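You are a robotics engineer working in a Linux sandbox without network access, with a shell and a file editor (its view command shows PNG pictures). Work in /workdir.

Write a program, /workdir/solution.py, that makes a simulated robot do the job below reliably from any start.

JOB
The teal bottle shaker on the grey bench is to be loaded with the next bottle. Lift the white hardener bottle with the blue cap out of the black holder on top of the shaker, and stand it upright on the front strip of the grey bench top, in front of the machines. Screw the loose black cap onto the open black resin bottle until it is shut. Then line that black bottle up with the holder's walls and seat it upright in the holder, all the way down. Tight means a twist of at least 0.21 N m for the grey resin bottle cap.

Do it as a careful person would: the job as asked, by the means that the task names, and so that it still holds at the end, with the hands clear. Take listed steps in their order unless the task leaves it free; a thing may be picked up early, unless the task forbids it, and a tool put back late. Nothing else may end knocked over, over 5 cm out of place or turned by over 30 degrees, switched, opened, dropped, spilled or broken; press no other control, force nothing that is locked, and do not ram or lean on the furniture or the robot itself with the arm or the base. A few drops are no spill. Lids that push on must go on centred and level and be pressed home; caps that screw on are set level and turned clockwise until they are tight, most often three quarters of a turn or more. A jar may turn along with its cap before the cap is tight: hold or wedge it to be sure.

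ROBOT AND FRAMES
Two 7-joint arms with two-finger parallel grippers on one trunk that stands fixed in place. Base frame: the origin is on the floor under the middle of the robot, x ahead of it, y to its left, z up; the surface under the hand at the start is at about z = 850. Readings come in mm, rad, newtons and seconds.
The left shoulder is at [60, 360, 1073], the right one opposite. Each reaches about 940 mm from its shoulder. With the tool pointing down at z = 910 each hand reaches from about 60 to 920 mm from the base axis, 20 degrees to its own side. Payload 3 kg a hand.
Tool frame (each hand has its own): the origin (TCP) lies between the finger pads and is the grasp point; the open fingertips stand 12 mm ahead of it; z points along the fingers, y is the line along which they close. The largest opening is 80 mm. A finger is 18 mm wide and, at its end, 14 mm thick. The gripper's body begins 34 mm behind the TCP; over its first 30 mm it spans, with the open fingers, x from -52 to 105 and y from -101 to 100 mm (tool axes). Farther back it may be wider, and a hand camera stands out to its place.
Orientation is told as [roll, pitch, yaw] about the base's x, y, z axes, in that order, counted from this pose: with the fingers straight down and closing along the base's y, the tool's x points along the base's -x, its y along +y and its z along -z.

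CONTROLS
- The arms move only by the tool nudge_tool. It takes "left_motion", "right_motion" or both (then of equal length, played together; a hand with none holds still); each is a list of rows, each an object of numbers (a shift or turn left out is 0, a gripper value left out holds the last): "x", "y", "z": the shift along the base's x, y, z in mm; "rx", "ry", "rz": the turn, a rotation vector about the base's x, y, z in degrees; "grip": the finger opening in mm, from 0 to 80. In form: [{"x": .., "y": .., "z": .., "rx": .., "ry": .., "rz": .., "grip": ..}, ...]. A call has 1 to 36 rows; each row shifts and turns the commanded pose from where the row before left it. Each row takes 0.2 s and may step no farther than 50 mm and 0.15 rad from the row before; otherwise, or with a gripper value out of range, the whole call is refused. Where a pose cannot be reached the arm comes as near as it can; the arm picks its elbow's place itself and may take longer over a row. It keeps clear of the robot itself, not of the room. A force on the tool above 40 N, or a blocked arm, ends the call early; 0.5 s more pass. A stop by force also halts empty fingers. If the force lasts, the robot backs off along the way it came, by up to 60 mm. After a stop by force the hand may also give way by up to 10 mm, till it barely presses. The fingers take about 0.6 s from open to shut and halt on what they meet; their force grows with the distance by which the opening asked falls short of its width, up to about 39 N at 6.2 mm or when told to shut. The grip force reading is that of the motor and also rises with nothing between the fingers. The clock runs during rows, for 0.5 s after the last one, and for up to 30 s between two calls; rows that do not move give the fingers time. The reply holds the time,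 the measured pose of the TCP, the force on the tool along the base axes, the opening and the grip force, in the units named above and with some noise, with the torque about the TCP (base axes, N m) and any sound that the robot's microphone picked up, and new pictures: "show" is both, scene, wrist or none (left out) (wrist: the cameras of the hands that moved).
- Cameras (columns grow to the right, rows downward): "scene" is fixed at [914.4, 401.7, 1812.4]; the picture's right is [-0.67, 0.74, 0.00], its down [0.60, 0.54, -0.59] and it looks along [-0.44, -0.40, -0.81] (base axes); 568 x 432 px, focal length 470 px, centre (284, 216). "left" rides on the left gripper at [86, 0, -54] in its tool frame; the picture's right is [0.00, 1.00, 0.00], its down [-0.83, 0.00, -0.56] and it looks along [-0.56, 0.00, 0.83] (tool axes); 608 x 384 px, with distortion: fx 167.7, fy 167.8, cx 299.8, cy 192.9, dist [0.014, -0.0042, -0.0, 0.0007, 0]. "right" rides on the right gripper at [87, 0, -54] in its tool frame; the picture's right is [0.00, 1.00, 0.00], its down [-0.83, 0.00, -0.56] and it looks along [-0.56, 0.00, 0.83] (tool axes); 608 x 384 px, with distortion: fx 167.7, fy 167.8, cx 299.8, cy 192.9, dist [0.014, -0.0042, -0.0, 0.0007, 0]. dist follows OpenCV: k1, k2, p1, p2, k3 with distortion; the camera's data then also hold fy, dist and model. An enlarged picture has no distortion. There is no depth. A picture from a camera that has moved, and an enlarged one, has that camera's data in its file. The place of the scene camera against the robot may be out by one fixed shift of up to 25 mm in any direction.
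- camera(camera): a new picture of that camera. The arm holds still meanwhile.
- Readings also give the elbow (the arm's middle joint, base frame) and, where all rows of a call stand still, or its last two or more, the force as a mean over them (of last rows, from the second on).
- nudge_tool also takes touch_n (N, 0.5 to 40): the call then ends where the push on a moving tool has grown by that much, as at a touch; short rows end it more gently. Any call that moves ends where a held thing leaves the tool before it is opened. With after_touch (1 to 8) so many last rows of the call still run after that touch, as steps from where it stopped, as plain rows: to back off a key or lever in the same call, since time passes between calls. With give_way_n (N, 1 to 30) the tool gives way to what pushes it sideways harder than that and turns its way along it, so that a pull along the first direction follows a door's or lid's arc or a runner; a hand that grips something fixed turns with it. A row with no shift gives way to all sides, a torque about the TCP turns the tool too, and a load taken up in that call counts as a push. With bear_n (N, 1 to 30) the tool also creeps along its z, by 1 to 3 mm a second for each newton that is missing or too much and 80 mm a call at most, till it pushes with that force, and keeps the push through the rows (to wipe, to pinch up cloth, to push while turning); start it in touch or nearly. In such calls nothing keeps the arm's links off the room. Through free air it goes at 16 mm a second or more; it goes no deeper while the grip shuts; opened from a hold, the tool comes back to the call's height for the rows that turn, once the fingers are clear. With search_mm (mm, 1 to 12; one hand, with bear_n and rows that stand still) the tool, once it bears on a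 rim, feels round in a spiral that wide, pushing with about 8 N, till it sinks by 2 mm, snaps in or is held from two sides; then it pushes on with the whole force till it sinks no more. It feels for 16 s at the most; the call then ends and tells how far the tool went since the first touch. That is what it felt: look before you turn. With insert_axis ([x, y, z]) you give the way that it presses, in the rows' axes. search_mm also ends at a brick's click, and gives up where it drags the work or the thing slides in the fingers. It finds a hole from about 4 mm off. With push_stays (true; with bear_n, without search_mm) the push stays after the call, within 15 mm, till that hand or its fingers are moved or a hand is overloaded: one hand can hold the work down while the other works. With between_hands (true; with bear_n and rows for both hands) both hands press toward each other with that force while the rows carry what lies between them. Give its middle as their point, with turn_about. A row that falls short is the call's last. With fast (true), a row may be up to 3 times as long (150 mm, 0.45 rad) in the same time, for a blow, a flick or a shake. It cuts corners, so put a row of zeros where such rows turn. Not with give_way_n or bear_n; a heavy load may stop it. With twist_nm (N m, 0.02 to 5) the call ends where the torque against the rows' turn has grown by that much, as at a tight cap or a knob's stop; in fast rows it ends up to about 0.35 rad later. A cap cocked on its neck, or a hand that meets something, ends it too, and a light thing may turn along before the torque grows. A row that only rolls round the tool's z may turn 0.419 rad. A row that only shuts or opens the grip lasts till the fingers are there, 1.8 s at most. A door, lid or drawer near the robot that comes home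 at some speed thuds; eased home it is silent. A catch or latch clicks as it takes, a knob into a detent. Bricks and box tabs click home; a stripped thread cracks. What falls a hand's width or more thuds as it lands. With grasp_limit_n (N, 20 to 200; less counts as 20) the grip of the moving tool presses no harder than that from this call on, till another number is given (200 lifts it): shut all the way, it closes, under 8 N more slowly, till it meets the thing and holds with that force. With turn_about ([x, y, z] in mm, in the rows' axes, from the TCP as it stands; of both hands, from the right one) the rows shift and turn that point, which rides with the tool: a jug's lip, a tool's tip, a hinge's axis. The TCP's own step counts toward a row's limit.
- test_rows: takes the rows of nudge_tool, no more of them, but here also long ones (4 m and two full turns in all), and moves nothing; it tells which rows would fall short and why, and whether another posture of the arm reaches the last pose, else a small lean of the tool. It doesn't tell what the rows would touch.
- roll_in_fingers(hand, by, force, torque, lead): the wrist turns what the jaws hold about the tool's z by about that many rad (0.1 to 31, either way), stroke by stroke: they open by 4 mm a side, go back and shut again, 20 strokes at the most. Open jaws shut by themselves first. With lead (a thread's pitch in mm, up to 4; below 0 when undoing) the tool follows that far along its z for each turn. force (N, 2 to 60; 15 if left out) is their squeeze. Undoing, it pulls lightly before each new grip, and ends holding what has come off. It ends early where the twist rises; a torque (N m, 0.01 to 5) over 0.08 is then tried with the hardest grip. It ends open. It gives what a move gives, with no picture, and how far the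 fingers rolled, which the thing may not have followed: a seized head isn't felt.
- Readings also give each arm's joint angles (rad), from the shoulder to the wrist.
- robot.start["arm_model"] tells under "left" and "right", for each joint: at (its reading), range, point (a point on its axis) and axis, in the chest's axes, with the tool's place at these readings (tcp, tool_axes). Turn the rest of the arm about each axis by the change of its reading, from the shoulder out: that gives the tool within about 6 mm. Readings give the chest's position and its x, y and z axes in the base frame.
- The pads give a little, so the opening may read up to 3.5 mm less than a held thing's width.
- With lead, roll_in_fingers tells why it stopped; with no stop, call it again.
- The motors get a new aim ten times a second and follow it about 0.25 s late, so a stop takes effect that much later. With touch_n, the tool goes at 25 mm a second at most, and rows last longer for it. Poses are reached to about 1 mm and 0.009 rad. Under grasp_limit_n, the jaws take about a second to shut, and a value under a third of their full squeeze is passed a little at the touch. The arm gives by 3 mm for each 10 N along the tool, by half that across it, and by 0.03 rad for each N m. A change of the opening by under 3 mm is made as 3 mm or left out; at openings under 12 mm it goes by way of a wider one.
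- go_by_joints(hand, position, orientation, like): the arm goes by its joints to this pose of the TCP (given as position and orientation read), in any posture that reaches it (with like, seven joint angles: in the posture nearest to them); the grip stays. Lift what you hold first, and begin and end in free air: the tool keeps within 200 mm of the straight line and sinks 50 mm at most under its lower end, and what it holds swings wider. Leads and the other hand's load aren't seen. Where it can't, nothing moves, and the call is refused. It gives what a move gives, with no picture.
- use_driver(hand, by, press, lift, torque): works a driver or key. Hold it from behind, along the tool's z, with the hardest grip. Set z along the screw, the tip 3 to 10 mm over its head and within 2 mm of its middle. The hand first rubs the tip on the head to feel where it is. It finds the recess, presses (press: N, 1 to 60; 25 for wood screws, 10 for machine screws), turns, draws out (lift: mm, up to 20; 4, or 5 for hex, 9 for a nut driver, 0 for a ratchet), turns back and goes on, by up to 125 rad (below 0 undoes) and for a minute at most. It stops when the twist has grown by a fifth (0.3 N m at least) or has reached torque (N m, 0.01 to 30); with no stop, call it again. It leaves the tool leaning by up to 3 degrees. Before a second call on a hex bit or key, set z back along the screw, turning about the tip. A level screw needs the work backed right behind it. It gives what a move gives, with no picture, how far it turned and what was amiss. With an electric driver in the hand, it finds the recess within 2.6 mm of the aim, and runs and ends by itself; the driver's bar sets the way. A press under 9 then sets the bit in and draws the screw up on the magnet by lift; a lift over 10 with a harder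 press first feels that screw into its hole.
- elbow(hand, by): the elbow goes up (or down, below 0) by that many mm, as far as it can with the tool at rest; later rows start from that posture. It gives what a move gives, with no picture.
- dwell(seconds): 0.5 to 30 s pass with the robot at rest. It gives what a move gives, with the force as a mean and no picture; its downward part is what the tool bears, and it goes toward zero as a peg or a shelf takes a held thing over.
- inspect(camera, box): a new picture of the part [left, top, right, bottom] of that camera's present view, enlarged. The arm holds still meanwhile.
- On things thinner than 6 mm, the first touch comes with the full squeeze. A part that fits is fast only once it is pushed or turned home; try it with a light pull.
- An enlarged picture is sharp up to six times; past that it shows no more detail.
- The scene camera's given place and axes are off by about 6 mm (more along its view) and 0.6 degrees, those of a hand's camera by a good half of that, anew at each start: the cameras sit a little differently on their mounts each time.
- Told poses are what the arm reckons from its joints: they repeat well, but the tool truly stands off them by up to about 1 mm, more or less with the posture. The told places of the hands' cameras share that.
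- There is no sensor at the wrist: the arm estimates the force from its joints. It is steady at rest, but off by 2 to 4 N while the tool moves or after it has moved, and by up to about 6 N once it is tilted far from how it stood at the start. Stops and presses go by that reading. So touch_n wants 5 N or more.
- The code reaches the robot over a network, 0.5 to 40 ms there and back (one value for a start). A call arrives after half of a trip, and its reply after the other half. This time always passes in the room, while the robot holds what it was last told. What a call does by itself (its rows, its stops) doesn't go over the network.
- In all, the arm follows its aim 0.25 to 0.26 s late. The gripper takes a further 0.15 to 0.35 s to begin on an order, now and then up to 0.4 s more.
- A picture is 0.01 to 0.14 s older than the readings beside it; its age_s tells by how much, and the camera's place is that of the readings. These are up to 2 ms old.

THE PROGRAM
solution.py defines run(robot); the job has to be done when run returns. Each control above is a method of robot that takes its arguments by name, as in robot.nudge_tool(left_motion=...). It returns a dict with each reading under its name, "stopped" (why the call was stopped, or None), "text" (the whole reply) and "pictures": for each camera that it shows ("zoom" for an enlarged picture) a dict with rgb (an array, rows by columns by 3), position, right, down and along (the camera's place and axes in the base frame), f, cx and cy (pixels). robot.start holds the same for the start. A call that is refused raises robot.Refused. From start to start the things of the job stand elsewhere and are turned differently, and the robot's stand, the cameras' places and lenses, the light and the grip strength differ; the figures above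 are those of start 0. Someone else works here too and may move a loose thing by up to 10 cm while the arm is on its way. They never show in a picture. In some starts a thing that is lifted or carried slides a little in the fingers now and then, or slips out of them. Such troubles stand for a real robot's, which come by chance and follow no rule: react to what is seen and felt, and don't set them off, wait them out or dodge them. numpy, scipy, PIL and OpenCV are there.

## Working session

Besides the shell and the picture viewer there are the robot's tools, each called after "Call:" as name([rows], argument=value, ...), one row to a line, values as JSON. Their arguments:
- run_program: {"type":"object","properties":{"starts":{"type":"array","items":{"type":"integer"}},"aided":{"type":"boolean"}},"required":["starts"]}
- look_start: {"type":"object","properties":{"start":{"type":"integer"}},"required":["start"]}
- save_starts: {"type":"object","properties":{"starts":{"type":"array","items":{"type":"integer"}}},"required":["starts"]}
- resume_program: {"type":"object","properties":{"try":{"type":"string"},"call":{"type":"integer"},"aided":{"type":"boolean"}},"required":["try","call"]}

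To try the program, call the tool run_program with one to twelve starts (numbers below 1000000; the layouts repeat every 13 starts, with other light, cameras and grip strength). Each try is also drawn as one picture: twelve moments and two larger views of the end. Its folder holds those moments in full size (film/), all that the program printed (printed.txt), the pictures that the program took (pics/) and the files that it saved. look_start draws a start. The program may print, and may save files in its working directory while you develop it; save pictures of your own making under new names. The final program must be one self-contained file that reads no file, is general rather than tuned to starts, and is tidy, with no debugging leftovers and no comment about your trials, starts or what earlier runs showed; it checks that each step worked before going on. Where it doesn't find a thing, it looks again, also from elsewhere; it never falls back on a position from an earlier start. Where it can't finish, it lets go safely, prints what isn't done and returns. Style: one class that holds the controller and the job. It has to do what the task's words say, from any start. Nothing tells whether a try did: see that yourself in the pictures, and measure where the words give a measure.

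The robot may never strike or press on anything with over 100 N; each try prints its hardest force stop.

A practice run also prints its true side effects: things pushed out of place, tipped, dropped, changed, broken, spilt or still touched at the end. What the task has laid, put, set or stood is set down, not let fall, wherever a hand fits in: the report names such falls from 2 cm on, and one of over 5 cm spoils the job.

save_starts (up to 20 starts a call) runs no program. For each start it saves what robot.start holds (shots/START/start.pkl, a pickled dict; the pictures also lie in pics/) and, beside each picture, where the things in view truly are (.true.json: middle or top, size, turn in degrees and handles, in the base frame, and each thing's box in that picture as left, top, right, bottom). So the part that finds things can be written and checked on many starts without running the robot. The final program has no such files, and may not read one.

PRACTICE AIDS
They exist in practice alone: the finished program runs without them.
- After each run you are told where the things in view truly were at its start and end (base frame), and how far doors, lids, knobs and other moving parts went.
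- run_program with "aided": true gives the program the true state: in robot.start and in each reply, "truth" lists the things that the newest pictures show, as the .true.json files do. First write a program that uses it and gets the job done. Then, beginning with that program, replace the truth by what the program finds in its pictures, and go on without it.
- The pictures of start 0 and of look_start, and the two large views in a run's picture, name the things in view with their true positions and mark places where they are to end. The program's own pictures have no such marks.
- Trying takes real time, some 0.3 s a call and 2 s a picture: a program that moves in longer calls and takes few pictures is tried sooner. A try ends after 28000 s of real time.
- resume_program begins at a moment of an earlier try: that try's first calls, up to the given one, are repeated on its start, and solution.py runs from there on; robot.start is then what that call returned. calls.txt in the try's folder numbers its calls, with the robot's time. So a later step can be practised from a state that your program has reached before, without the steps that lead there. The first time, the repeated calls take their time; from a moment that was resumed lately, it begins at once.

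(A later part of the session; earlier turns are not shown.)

Call:
run_program(starts=[1,2,3,5,11,12], aided=true)

```text
start 1: the program ran to its end; ended at 120 s after 49 calls; force stops 0; side effects: none; picture: runs/008_start1/film.png
truly, at the start (base frame, mm): hardener bottle middle [840.0, -190.0, 1020.0], turned 90.0 degrees; resin bench front edge top [610.0, 360.0, 850.0], turned -90.0 degrees; grey resin bottle middle [631.0, -104.0, 934.0], turned 169.0 degrees; hardener bottle cap middle [840.0, -190.0, 1087.0], turned 90.0 degrees; sooty hot end middle [620.0, 150.0, 873.0], turned -90.0 degrees; sooty hot end middle [620.0, 80.0, 873.0], turned -90.0 degrees; grey resin bottle cap middle [600.0, -250.0, 860.0], turned 90.0 degrees; bottle shaker mix button middle [745.0, -175.0, 898.0], slid to -0.0 (shut 0.0, open 3.0); ultrasonic cleaner lid middle [854.0, 130.0, 1005.0], turned to -0.0 degrees (shut 0.0, open 95.0); ultrasonic cleaner clean button middle [774.0, 155.0, 898.0], slid to -0.0 (shut 0.0, open 3.0); ultrasonic cleaner power switch middle [774.0, 200.0, 902.0], turned to -7.0 degrees (shut -7.0, open 7.0); bottle shaker power switch middle [745.0, -135.0, 902.0], turned to -7.0 degrees (shut -7.0, open 7.0); bottle shaker holder middle [840.0, -190.0, 960.0], slid to -0.0 (shut -8.0, open 8.0); stirring stick middle [746.0, -460.0, 920.0], turned 90.0 degrees; bottle shaker plug middle [790.0, -345.0, 882.0], turned 90.0 degrees; stirrer pot middle [730.0, -460.0, 890.0], turned 90.0 degrees
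truly, at the end (base frame, mm): hardener bottle middle [610.0, 275.0, 924.0], turned 125.0 degrees; grey resin bottle middle [839.0, -190.0, 1030.0], turned 166.0 degrees; grey resin bottle cap middle [839.0, -190.0, 1108.0], turned -164.0 degrees; bottle shaker holder middle [840.0, -190.0, 960.0], slid to 0.1 (shut -8.0, open 8.0); bottle shaker middle [840.0, -190.0, 892.0], turned -90.0 degrees; bottle shaker mix button middle [745.0, -175.0, 898.0], slid to -0.0 (shut 0.0, open 3.0); bottle shaker power switch middle [745.0, -135.0, 902.0], turned to -7.0 degrees (shut -7.0, open 7.0); sanding stick middle [1140.0, -170.0, 1248.0], turned -90.0 degrees; bottle shaker plug middle [790.0, -345.0, 882.0], turned 90.0 degrees; bottle shaker cord middle [880.0, -316.0, 865.0]; nozzle spanner middle [1140.0, -52.0, 1253.0], turned -90.0 degrees; ultrasonic cleaner lid middle [854.0, 130.0, 1005.0], turned to -0.0 degrees (shut 0.0, open 95.0); stirring stick middle [746.0, -460.0, 920.0], turned 90.0 degrees; stirrer pot middle [730.0, -460.0, 890.0], turned 90.0 degrees; vacuum pot power switch middle [825.0, -495.0, 905.0], turned to -7.0 degrees (shut -7.0, open 7.0); hex driver middle [1140.0, 65.0, 1243.0], turned -90.0 degrees
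truly, parts that move: bottle shaker mix button slides from 0 (shut) to 3 (open) mm: -0 at the start, -0 to -0 on the way, -0 at the end; ultrasonic cleaner lid turns from 0 (shut) to 95 (open) degrees: -0 at the start, -0 to -0 on the way, -0 at the end; ultrasonic cleaner clean button slides from 0 (shut) to 3 (open) mm: -0 at the start, -0 to -0 on the way, -0 at the end; ultrasonic cleaner power switch turns from -7 (shut) to 7 (open) degrees: -7 at the start, -7 to -7 on the way, -7 at the end; bottle shaker power switch turns from -7 (shut) to 7 (open) degrees: -7 at the start, -7 to -7 on the way, -7 at the end; bottle shaker holder slides from -8 (shut) to 8 (open) mm: -0 at the start, -0 to 0.1 on the way, 0.1 at the end; vacuum pot power switch turns from -7 (shut) to 7 (open) degrees: -7 at the start, -7 to -7 on the way, -7 at the end; curing chamber door turns from 0 (shut) to 110 (open) degrees: 0 at the start, 0 to 0 on the way, 0 at the end

start 2: the program ran to its end; ended at 122 s after 49 calls; force stops 0; side effects: none; picture: runs/008_start2/film.png
truly, at the start (base frame, mm): hardener bottle middle [790.0, -190.0, 1020.0], turned 90.0 degrees; resin bench front edge top [560.0, 360.0, 850.0], turned -90.0 degrees; grey resin bottle middle [565.0, -104.0, 934.0], turned -26.0 degrees; hardener bottle cap middle [790.0, -190.0, 1087.0], turned 90.0 degrees; grey resin bottle cap middle [550.0, -250.0, 860.0], turned 90.0 degrees; ultrasonic cleaner lid middle [804.0, 130.0, 1005.0], turned to -0.0 degrees (shut 0.0, open 95.0); stirring stick middle [696.0, -460.0, 920.0], turned 90.0 degrees; mixing cup middle [570.0, -530.0, 893.0], turned -110.0 degrees; bottle shaker mix button middle [695.0, -175.0, 898.0], slid to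 -0.0 (shut 0.0, open 3.0); stirrer pot middle [680.0, -460.0, 890.0], turned 90.0 degrees; sooty hot end middle [570.0, 150.0, 873.0], turned -90.0 degrees; bottle shaker plug middle [740.0, -345.0, 882.0], turned 90.0 degrees; bottle shaker holder middle [790.0, -190.0, 960.0], slid to -0.0 (shut -8.0, open 8.0); bottle shaker power switch middle [695.0, -135.0, 902.0], turned to -7.0 degrees (shut -7.0, open 7.0); sooty hot end middle [570.0, 80.0, 873.0], turned -90.0 degrees; ultrasonic cleaner clean button middle [724.0, 155.0, 898.0], slid to -0.0 (shut 0.0, open 3.0)
truly, at the end (base frame, mm): hardener bottle middle [560.0, 275.0, 924.0], turned 125.0 degrees; grey resin bottle middle [789.0, -190.0, 1030.0], turned -25.0 degrees; grey resin bottle cap middle [789.0, -190.0, 1108.0], turned -170.0 degrees; bottle shaker holder middle [790.0, -190.0, 960.0], slid to 0.1 (shut -8.0, open 8.0); bottle shaker middle [790.0, -190.0, 892.0], turned -90.0 degrees; bottle shaker mix button middle [695.0, -175.0, 898.0], slid to -0.0 (shut 0.0, open 3.0); bottle shaker power switch middle [695.0, -135.0, 902.0], turned to -7.0 degrees (shut -7.0, open 7.0); sanding stick middle [1090.0, -170.0, 1248.0], turned -90.0 degrees; bottle shaker plug middle [740.0, -345.0, 882.0], turned 90.0 degrees; bottle shaker cord middle [830.0, -316.0, 865.0]; nozzle spanner middle [1090.0, -52.0, 1253.0], turned -90.0 degrees; ultrasonic cleaner lid middle [804.0, 130.0, 1005.0], turned to -0.0 degrees (shut 0.0, open 95.0); stirring stick middle [696.0, -460.0, 920.0], turned 90.0 degrees; hardener bottle cap middle [560.0, 275.0, 991.0], turned 125.0 degrees; stirrer pot middle [680.0, -460.0, 890.0], turned 90.0 degrees; vacuum pot power switch middle [775.0, -495.0, 905.0],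 turned to -7.0 degrees (shut -7.0, open 7.0)
truly, parts that move: ultrasonic cleaner lid turns from 0 (shut) to 95 (open) degrees: -0 at the start, -0 to -0 on the way, -0 at the end; bottle shaker mix button slides from 0 (shut) to 3 (open) mm: -0 at the start, -0 to -0 on the way, -0 at the end; bottle shaker holder slides from -8 (shut) to 8 (open) mm: -0 at the start, -0 to 0.1 on the way, 0.1 at the end; bottle shaker power switch turns from -7 (shut) to 7 (open) degrees: -7 at the start, -7 to -7 on the way, -7 at the end; ultrasonic cleaner clean button slides from 0 (shut) to 3 (open) mm: -0 at the start, -0 to -0 on the way, -0 at the end; vacuum pot power switch turns from -7 (shut) to 7 (open) degrees: -7 at the start, -7 to -7 on the way, -7 at the end; ultrasonic cleaner power switch turns from -7 (shut) to 7 (open) degrees: -7 at the start, -7 to -7 on the way, -7 at the end; curing chamber door turns from 0 (shut) to 110 (open) degrees: 0 at the start, 0 to 0 on the way, 0 at the end

start 3: the program ran to its end; ended at 119 s after 49 calls; force stops 0; side effects: none; picture: runs/008_start3/film.png
truly, at the start (base frame, mm): hardener bottle middle [740.0, -190.0, 1020.0], turned 90.0 degrees; resin bench front edge top [510.0, 360.0, 850.0], turned -90.0 degrees; grey resin bottle middle [517.0, -115.0, 934.0], turned 100.0 degrees; ultrasonic cleaner lid middle [754.0, 130.0, 1005.0], turned to -0.0 degrees (shut 0.0, open 95.0); ultrasonic cleaner clean button middle [674.0, 155.0, 898.0], slid to -0.0 (shut 0.0, open 3.0); ultrasonic cleaner power switch middle [674.0, 200.0, 902.0], turned to -7.0 degrees (shut -7.0, open 7.0); hardener bottle cap middle [740.0, -190.0, 1087.0], turned 90.0 degrees; sooty hot end middle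 [520.0, 80.0, 873.0], turned -90.0 degrees; grey resin bottle cap middle [500.0, -250.0, 860.0], turned 90.0 degrees; sooty hot end middle [520.0, 150.0, 873.0], turned -90.0 degrees; stirring stick middle [646.0, -460.0, 920.0], turned 90.0 degrees; bottle shaker mix button middle [645.0, -175.0, 898.0], slid to -0.0 (shut 0.0, open 3.0); bottle shaker power switch middle [645.0, -135.0, 902.0], turned to -7.0 degrees (shut -7.0, open 7.0); mixing cup middle [520.0, -530.0, 893.0], turned -110.0 degrees; bottle shaker plug middle [690.0, -345.0, 882.0], turned 90.0 degrees; bottle shaker holder middle [740.0, -190.0, 960.0], slid to -0.0 (shut -8.0, open 8.0)
truly, at the end (base frame, mm): hardener bottle middle [510.0, 278.0, 924.0], turned 131.0 degrees; grey resin bottle middle [743.0, -188.0, 1030.0], turned 99.0 degrees; grey resin bottle cap middle [743.0, -188.0, 1108.0], turned -170.0 degrees; bottle shaker holder middle [740.0, -190.0, 960.0], slid to -0.0 (shut -8.0, open 8.0); bottle shaker middle [740.0, -190.0, 892.0], turned -90.0 degrees; bottle shaker mix button middle [645.0, -175.0, 898.0], slid to -0.0 (shut 0.0, open 3.0); bottle shaker power switch middle [645.0, -135.0, 902.0], turned to -7.0 degrees (shut -7.0, open 7.0); sanding stick middle [1040.0, -170.0, 1248.0], turned -90.0 degrees; bottle shaker plug middle [690.0, -345.0, 882.0], turned 90.0 degrees; bottle shaker cord middle [780.0, -316.0, 865.0]; nozzle spanner middle [1040.0, -52.0, 1253.0], turned -90.0 degrees; hardener bottle cap middle [510.0, 278.0, 991.0], turned 131.0 degrees; ultrasonic cleaner lid middle [754.0, 130.0, 1005.0], turned to -0.0 degrees (shut 0.0, open 95.0); stirring stick middle [646.0, -460.0, 920.0], turned 90.0 degrees; curing chamber door middle [662.0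, 466.0, 1044.0], turned to 0.0 degrees (shut 0.0, open 110.0); stirrer pot middle [630.0, -460.0, 890.0], turned 90.0 degrees
truly, parts that move: ultrasonic cleaner lid turns from 0 (shut) to 95 (open) degrees: -0 at the start, -0 to -0 on the way, -0 at the end; ultrasonic cleaner clean button slides from 0 (shut) to 3 (open) mm: -0 at the start, -0 to -0 on the way, -0 at the end; ultrasonic cleaner power switch turns from -7 (shut) to 7 (open) degrees: -7 at the start, -7 to -7 on the way, -7 at the end; bottle shaker mix button slides from 0 (shut) to 3 (open) mm: -0 at the start, -0 to -0 on the way, -0 at the end; bottle shaker power switch turns from -7 (shut) to 7 (open) degrees: -7 at the start, -7 to -7 on the way, -7 at the end; bottle shaker holder slides from -8 (shut) to 8 (open) mm: -0 at the start, -0 to -0 on the way, -0 at the end; curing chamber door turns from 0 (shut) to 110 (open) degrees: 0 at the start, 0 to 0 on the way, 0 at the end; vacuum pot power switch turns from -7 (shut) to 7 (open) degrees: -7 at the start, -7 to -7 on the way, -7 at the end

start 5: the program ran to its end; ended at 123 s after 49 calls; force stops 0; side effects: none; picture: runs/008_start5/film.png
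truly, at the start (base frame, mm): hardener bottle middle [792.0, -234.0, 1020.0], turned -165.0 degrees; resin bench front edge top [560.0, 310.0, 850.0], turned -90.0 degrees; grey resin bottle middle [554.0, -168.0, 934.0], turned 165.0 degrees; bottle shaker holder well top [790.0, -240.0, 946.0], turned -90.0 degrees; hardener bottle cap middle [792.0, -234.0, 1087.0], turned -165.0 degrees; ultrasonic cleaner lid middle [804.0, 80.0, 1005.0], turned to -0.0 degrees (shut 0.0, open 95.0); grey resin bottle cap middle [550.0, -300.0, 860.0], turned 90.0 degrees; sooty hot end middle [570.0, 30.0, 873.0], turned -90.0 degrees; sooty hot end middle [570.0, 100.0, 873.0], turned -90.0 degrees; ultrasonic cleaner clean button middle [724.0, 105.0, 898.0], slid to -0.0 (shut 0.0, open 3.0); ultrasonic cleaner power switch middle [723.0, 150.0, 902.0], turned to -7.0 degrees (shut -7.0, open 7.0); bottle shaker mix button middle [695.0, -225.0, 898.0], slid to -0.0 (shut 0.0, open 3.0); bottle shaker holder middle [790.0, -240.0, 960.0], slid to -0.0 (shut -8.0, open 8.0); stirring stick middle [697.0, -510.0, 920.0], turned 90.0 degrees; bottle shaker power switch middle [695.0, -185.0, 902.0], turned to -7.0 degrees (shut -7.0, open 7.0); bottle shaker plug middle [740.0, -395.0, 882.0], turned 90.0 degrees
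truly, at the end (base frame, mm): grey resin bottle middle [791.0, -240.0, 1030.0], turned 166.0 degrees; grey resin bottle cap middle [791.0, -240.0, 1108.0], turned -174.0 degrees; bottle shaker holder middle [790.0, -240.0, 960.0], slid to -0.0 (shut -8.0, open 8.0); bottle shaker middle [790.0, -240.0, 892.0], turned -90.0 degrees; bottle shaker power switch middle [695.0, -185.0, 902.0], turned to -7.0 degrees (shut -7.0, open 7.0); sanding stick middle [1090.0, -220.0, 1248.0], turned -90.0 degrees; bottle shaker plug middle [740.0, -395.0, 882.0], turned 90.0 degrees; bottle shaker cord middle [831.0, -365.0, 865.0]; nozzle spanner middle [1090.0, -102.0, 1253.0], turned -90.0 degrees; ultrasonic cleaner lid middle [804.0, 80.0, 1005.0], turned to -0.0 degrees (shut 0.0, open 95.0); stirring stick middle [697.0, -510.0, 920.0], turned 90.0 degrees; stirrer pot middle [680.0, -510.0, 890.0], turned 90.0 degrees; vacuum pot power switch middle [775.0, -545.0, 905.0], turned to -7.0 degrees (shut -7.0, open 7.0); washed resin rabbit middle [564.0, 460.0, 882.0], turned -90.0 degrees; hex driver middle [1090.0, 15.0, 1243.0], turned -90.0 degrees; vacuum pot lid middle [888.0, -640.0, 1074.0], turned to -0.0 degrees (shut 0.0, open 100.0)
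truly, parts that move: ultrasonic cleaner lid turns from 0 (shut) to 95 (open) degrees: -0 at the start, -0 to -0 on the way, -0 at the end; ultrasonic cleaner clean button slides from 0 (shut) to 3 (open) mm: -0 at the start, -0 to -0 on the way, -0 at the end; ultrasonic cleaner power switch turns from -7 (shut) to 7 (open) degrees: -7 at the start, -7 to -7 on the way, -7 at the end; bottle shaker mix button slides from 0 (shut) to 3 (open) mm: -0 at the start, -0 to -0 on the way, -0 at the end; bottle shaker holder slides from -8 (shut) to 8 (open) mm: -0 at the start, -0 to -0 on the way, -0 at the end; bottle shaker power switch turns from -7 (shut) to 7 (open) degrees: -7 at the start, -7 to -7 on the way, -7 at the end; curing chamber door turns from 0 (shut) to 110 (open) degrees: 0 at the start, 0 to 0 on the way, 0 at the end; curing chamber cure button slides from 0 (shut) to 3 (open) mm: -0 at the start, -0 to -0 on the way, -0 at the end

start 11: the program ran to its end; ended at 129 s after 49 calls; force stops 0; side effects: none; picture: runs/008_start11/film.png
truly, at the start (base frame, mm): hardener bottle middle [835.0, -236.0, 1020.0], turned 173.0 degrees; resin bench front edge top [610.0, 310.0, 850.0], turned -90.0 degrees; grey resin bottle middle [608.0, -156.0, 934.0], turned -88.0 degrees; bottle shaker holder well top [840.0, -240.0, 946.0], turned -90.0 degrees; hardener bottle cap middle [835.0, -236.0, 1087.0], turned 173.0 degrees; ultrasonic cleaner lid middle [854.0, 80.0, 1005.0], turned to -0.0 degrees (shut 0.0, open 95.0); grey resin bottle cap middle [600.0, -300.0, 860.0], turned 90.0 degrees; sooty hot end middle [620.0, 100.0, 873.0], turned -90.0 degrees; sooty hot end middle [620.0, 30.0, 873.0], turned -90.0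 degrees; ultrasonic cleaner clean button middle [774.0, 105.0, 898.0], slid to -0.0 (shut 0.0, open 3.0); bottle shaker mix button middle [745.0, -225.0, 898.0], slid to -0.0 (shut 0.0, open 3.0); ultrasonic cleaner power switch middle [774.0, 150.0, 902.0], turned to -7.0 degrees (shut -7.0, open 7.0); bottle shaker power switch middle [745.0, -185.0, 902.0], turned to -7.0 degrees (shut -7.0, open 7.0); bottle shaker holder middle [840.0, -240.0, 960.0], slid to -0.0 (shut -8.0, open 8.0); stirring stick middle [746.0, -510.0, 920.0], turned 90.0 degrees; bottle shaker plug middle [790.0, -395.0, 882.0], turned 90.0 degrees
truly, at the end (base frame, mm): hardener bottle middle [611.0, 225.0, 924.0], turned -153.0 degrees; grey resin bottle middle [839.0, -241.0, 1030.0], turned -88.0 degrees; grey resin bottle cap middle [839.0, -241.0, 1108.0], turned 15.0 degrees; bottle shaker holder middle [840.0, -240.0, 960.0], slid to 0.1 (shut -8.0, open 8.0); bottle shaker middle [840.0, -240.0, 892.0], turned -90.0 degrees; bottle shaker mix button middle [745.0, -225.0, 898.0], slid to -0.0 (shut 0.0, open 3.0); bottle shaker power switch middle [745.0, -185.0, 902.0], turned to -7.0 degrees (shut -7.0, open 7.0); sanding stick middle [1140.0, -220.0, 1248.0], turned -90.0 degrees; bottle shaker plug middle [790.0, -395.0, 882.0], turned 90.0 degrees; bottle shaker cord middle [880.0, -366.0, 865.0]; nozzle spanner middle [1140.0, -102.0, 1253.0], turned -90.0 degrees; ultrasonic cleaner lid middle [854.0, 80.0, 1005.0], turned to -0.0 degrees (shut 0.0, open 95.0); stirring stick middle [746.0, -510.0, 920.0], turned 90.0 degrees; stirrer pot middle [730.0, -510.0, 890.0], turned 90.0 degrees; vacuum pot power switch middle [825.0, -545.0, 905.0], turned to -7.0 degrees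 (shut -7.0, open 7.0); hex driver middle [1140.0, 15.0, 1243.0], turned -90.0 degrees
truly, parts that move: ultrasonic cleaner lid turns from 0 (shut) to 95 (open) degrees: -0 at the start, -0 to -0 on the way, -0 at the end; ultrasonic cleaner clean button slides from 0 (shut) to 3 (open) mm: -0 at the start, -0 to -0 on the way, -0 at the end; bottle shaker mix button slides from 0 (shut) to 3 (open) mm: -0 at the start, -0 to -0 on the way, -0 at the end; ultrasonic cleaner power switch turns from -7 (shut) to 7 (open) degrees: -7 at the start, -7 to -7 on the way, -7 at the end; bottle shaker power switch turns from -7 (shut) to 7 (open) degrees: -7 at the start, -7 to -7 on the way, -7 at the end; bottle shaker holder slides from -8 (shut) to 8 (open) mm: -0 at the start, -0 to 0.1 on the way, 0.1 at the end; curing chamber door turns from 0 (shut) to 110 (open) degrees: 0 at the start, 0 to 0 on the way, 0 at the end; curing chamber cure button slides from 0 (shut) to 3 (open) mm: -0 at the start, -0 to -0 on the way, -0 at the end

start 12: the program ran to its end; ended at 130 s after 49 calls; force stops 0; side effects: none; picture: runs/008_start12/film.png
truly, at the start (base frame, mm): hardener bottle middle [790.0, -140.0, 1020.0], turned 90.0 degrees; resin bench front edge top [560.0, 410.0, 850.0], turned -90.0 degrees; grey resin bottle middle [562.0, -35.0, 934.0], turned 48.0 degrees; grey resin bottle cap middle [550.0, -200.0, 860.0], turned 90.0 degrees; ultrasonic cleaner lid middle [804.0, 180.0, 1005.0], turned to -0.0 degrees (shut 0.0, open 95.0); hardener bottle cap middle [790.0, -140.0, 1087.0], turned 90.0 degrees; stirring stick middle [696.0, -410.0, 920.0], turned 90.0 degrees; mixing cup middle [570.0, -480.0, 893.0],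 turned -110.0 degrees; ultrasonic cleaner clean button middle [724.0, 205.0, 898.0], slid to -0.0 (shut 0.0, open 3.0); ultrasonic cleaner power switch middle [724.0, 250.0, 902.0], turned to -7.0 degrees (shut -7.0, open 7.0); sooty hot end middle [570.0, 200.0, 873.0], turned -90.0 degrees; bottle shaker mix button middle [695.0, -125.0, 898.0], slid to -0.0 (shut 0.0, open 3.0); sooty hot end middle [570.0, 130.0, 873.0], turned -90.0 degrees; stirrer pot middle [680.0, -410.0, 890.0], turned 90.0 degrees; bottle shaker plug middle [740.0, -295.0, 882.0], turned 90.0 degrees; bottle shaker power switch middle [695.0, -85.0, 902.0], turned to -7.0 degrees (shut -7.0, open 7.0)
truly, at the end (base frame, mm): hardener bottle middle [561.0, 324.0, 924.0], turned 124.0 degrees; grey resin bottle middle [791.0, -139.0, 1030.0], turned 48.0 degrees; grey resin bottle cap middle [791.0, -139.0, 1108.0], turned 35.0 degrees; bottle shaker holder middle [790.0, -140.0, 960.0], slid to -0.0 (shut -8.0, open 8.0); bottle shaker middle [790.0, -140.0, 892.0], turned -90.0 degrees; bottle shaker mix button middle [695.0, -125.0, 898.0], slid to -0.0 (shut 0.0, open 3.0); bottle shaker power switch middle [695.0, -85.0, 902.0], turned to -7.0 degrees (shut -7.0, open 7.0); sanding stick middle [1090.0, -120.0, 1248.0], turned -90.0 degrees; bottle shaker plug middle [740.0, -295.0, 882.0], turned 90.0 degrees; bottle shaker cord middle [830.0, -266.0, 865.0]; nozzle spanner middle [1090.0, -2.0, 1253.0], turned -90.0 degrees; ultrasonic cleaner lid middle [804.0, 180.0, 1005.0], turned to -0.0 degrees (shut 0.0, open 95.0); hardener bottle cap middle [561.0, 324.0, 991.0], turned 124.0 degrees; stirring stick middle [696.0, -410.0, 920.0], turned 90.0 degrees; stirrer pot middle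 [680.0, -410.0, 890.0], turned 90.0 degrees; vacuum pot power switch middle [775.0, -445.0, 905.0], turned to -7.0 degrees (shut -7.0, open 7.0)
truly, parts that move: ultrasonic cleaner lid turns from 0 (shut) to 95 (open) degrees: -0 at the start, -0 to -0 on the way, -0 at the end; ultrasonic cleaner clean button slides from 0 (shut) to 3 (open) mm: -0 at the start, -0 to -0 on the way, -0 at the end; ultrasonic cleaner power switch turns from -7 (shut) to 7 (open) degrees: -7 at the start, -7 to -7 on the way, -7 at the end; bottle shaker mix button slides from 0 (shut) to 3 (open) mm: -0 at the start, -0 to -0 on the way, -0 at the end; bottle shaker power switch turns from -7 (shut) to 7 (open) degrees: -7 at the start, -7 to -7 on the way, -7 at the end; bottle shaker holder slides from -8 (shut) to 8 (open) mm: -0 at the start, -0 to -0 on the way, -0 at the end; vacuum pot power switch turns from -7 (shut) to 7 (open) degrees: -7 at the start, -7 to -7 on the way, -7 at the end; curing chamber door turns from 0 (shut) to 110 (open) degrees: 0 at the start, 0 to 0 on the way, 0 at the end
```

```bash
cd /workdir; cut -c1-170 runs/008_start3/log.txt; grep -H 'MOVED\|SHORT\|heard\|rolled' runs/008_*/log.txt | grep -v start3/ | cut -c10-260
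```

```text
5.0 cal [ 509. -183. 1120.] w 80.1 gf 0.1 Fz -0.6  []
7.7 cal [ 509. -183. 1120.] w 80.1 gf 0.0 Fz -0.4  []
10.4 cal [ 508. -183. 1120.] w 80.1 gf 0.0 Fz -1.8  []
15.2 cal [ 508. -183. 1170.] w 80.1 gf 0.1 Fz -1.7  []
16.9 overH [ 720. -190. 1158.] w 80.1 gf 0.1 Fz -0.4  []
17.9 overH2 [ 733. -190. 1121.] w 80.1 gf 0.0 Fz -1.3  []
19.0 atH [ 740. -190. 1087.] w 80.1 gf 0.1 Fz -1.7  []
20.7 gripH [ 740. -190. 1087.] w 38.9 gf 37.0 Fz -1.6  | er bottle rel [  0.   0. -67.] tilt 0 []
21.7 lift [ 740. -191. 1107.] w 38.9 gf 37.6 Fz -2.8  | er bottle rel [  0.  -0. -67.] tilt 1 []
23.0 lift2 [ 740. -190. 1182.] w 38.9 gf 36.8 Fz -1.7  | er bottle rel [ -0.  -0. -67.] tilt 0 []
24.9 carry [ 570.  -90. 1184.] w 38.9 gf 36.4 Fz -2.5  | er bottle rel [  0.   0. -68.] tilt 0 []
28.1 carry2 [ 509.  275. 1180.] w 38.9 gf 36.6 Fz -2.3  | er bottle rel [ -0.   0. -68.] tilt 0 []
30.0 lower [ 510.  276. 1010.] w 38.9 gf 36.8 Fz -2.3  | er bottle rel [  0.   0. -67.] tilt 0 []
32.4 touch [510. 276. 991.] w 38.9 gf 36.5 Fz -1.0  | er bottle rel [  0.  -0. -67.] tilt 0 ['stopped in row 9 (right hand): the force on the tool changed by as muc']
35.6 placed [ 510.  275. 1120.] w 80.1 gf 0.0 Fz -1.0  []
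39.0 overC [ 500. -251. 1120.] w 80.1 gf 0.0 Fz 0.7  []
40.3 overC2 [ 500. -250. 1059.] w 80.1 gf 0.1 Fz -0.1  []
41.7 overC3 [ 500. -250.  911.] w 80.1 gf 0.0 Fz 0.6  []
43.2 atC [ 500. -250.  865.] w 80.1 gf 0.2 Fz 1.0  []
45.0 gripC [ 500. -250.  865.] w 38.6 gf 36.9 Fz 0.9  | ottle cap rel [-0.  0. -5.] tilt 0 []
46.1 liftC [ 500. -250.  900.] w 38.6 gf 37.0 Fz -0.4  | ottle cap rel [ 0.  0. -6.] tilt 0 []
47.4 liftC2 [ 500. -250. 1060.] w 38.6 gf 37.6 Fz -0.7  | ottle cap rel [ 0. -0. -5.] tilt 0 []
48.4 waitC [ 527. -225. 1131.] w 38.6 gf 37.1 Fz -0.6  | ottle cap rel [-0.  0. -6.] tilt 0 []
53.6 preL [ 442. -102.  910.] w 80.1 gf 0.0 Fz 0.3  []
54.3 preL2 [ 461. -105.  910.] w 80.1 gf 0.0 Fz -0.2  []
56.1 atL [ 513. -114.  910.] w 80.1 gf 0.0 Fz 0.5  []
57.4 gripL [ 512. -114.  910.] w 70.0 gf 37.0 Fz 0.9  []
58.8 overB [ 517. -114. 1080.] w 38.6 gf 37.5 Fz -0.3  | ottle cap rel [ 0. -0. -5.] tilt 0 []
60.3 overB2 [ 517. -115. 1040.] w 38.6 gf 37.4 Fz -0.4  | ottle cap rel [ 0.  0. -5.] tilt 0 []
63.5 onB [ 517. -114. 1020.] w 38.6 gf 37.2 Fz 1.1  | ottle cap rel [ 0.  0. -5.] tilt 0 ['stopped in row 13 (right hand): the force on the tool changed by as mu']
['fingers rolled: 4.625', 'strokes: 4', 'stopped: the twist at the wrist rose to the torque asked for']
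91.9 capped [ 516. -115. 1077.] w 59.9 gf 0.1 Fz 0.0  []
93.2 openL [ 512. -114.  910.] w 80.1 gf 0.1 Fz 0.7  []
95.2 backL [423. -98. 910.] w 80.1 gf 0.2 Fz -1.2  []
102.0 overB3 [ 510. -115. 1060.] w 59.9 gf 0.0 Fz -1.2  []
104.5 atB [ 517. -115. 1012.] w 79.8 gf 0.1 Fz 1.0  []
106.2 gripB [ 517. -115. 1011.] w 38.9 gf 37.1 Fz 0.9  | in bottle rel [ -0.   0. -77.] tilt 0 | ottle cap rel [-0.  0.  1.] tilt 0 []
107.4 liftB [ 516. -115. 1035.] w 38.9 gf 36.9 Fz -3.3  | in bottle rel [ -0.   1. -77.] tilt 1 | ottle cap rel [-0.  0.  0.] tilt 1 []
109.3 liftB2 [ 517. -116. 1185.] w 38.6 gf 36.5 Fz -4.5  | in bottle rel [  1.   0. -77.] tilt 1 | ottle cap rel [-0.  0.  0.] tilt 1 []
111.8 overW [ 741. -190. 1185.] w 38.6 gf 36.6 Fz -3.2  | in bottle rel [  0.   0. -77.] tilt 1 | ottle cap rel [-1.  0.  0.] tilt 1 []
113.6 inW [ 739. -190. 1125.] w 38.6 gf 36.8 Fz -4.7  | in bottle rel [  1.   1. -77.] tilt 1 | ottle cap rel [-0.  0.  1.] tilt 1 []
115.9 seat [ 740. -189. 1108.] w 38.6 gf 36.4 Fz -4.4  | in bottle rel [  0.   0. -78.] tilt 1 | ottle cap rel [-0.  0.  0.] tilt 1 ['stopped in row 9 (right hand): the f
118.9 done [ 710. -190. 1191.] w 79.8 gf 0.0 Fz -1.6  []
start1/log.txt:['fingers rolled: 4.363', 'strokes: 4', 'stopped: the twist at the wrist rose to the torque asked for']
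start11/log.txt:['fingers rolled: 7.4', 'strokes: 5', 'stopped: the twist at the wrist rose to the torque asked for']
start12/log.txt:28.2 carry2 [ 563.  309. 1180.] w 39.0 gf 35.7 Fz -2.0  | er bottle rel [  0.  -1. -67.] tilt 0 | SHORT [ 562.9  308.9 1180. ] ['right hand out of reach, approached as far as the arm can: row 13 (row']
start12/log.txt:['fingers rolled: 7.156', 'strokes: 5', 'stopped: the twist at the wrist rose to the torque asked for']
start2/log.txt:['fingers rolled: 4.625', 'strokes: 4', 'stopped: the twist at the wrist rose to the torque asked for']
start5/log.txt:['fingers rolled: 4.625', 'strokes: 4', 'stopped: the twist at the wrist rose to the torque asked for']
```

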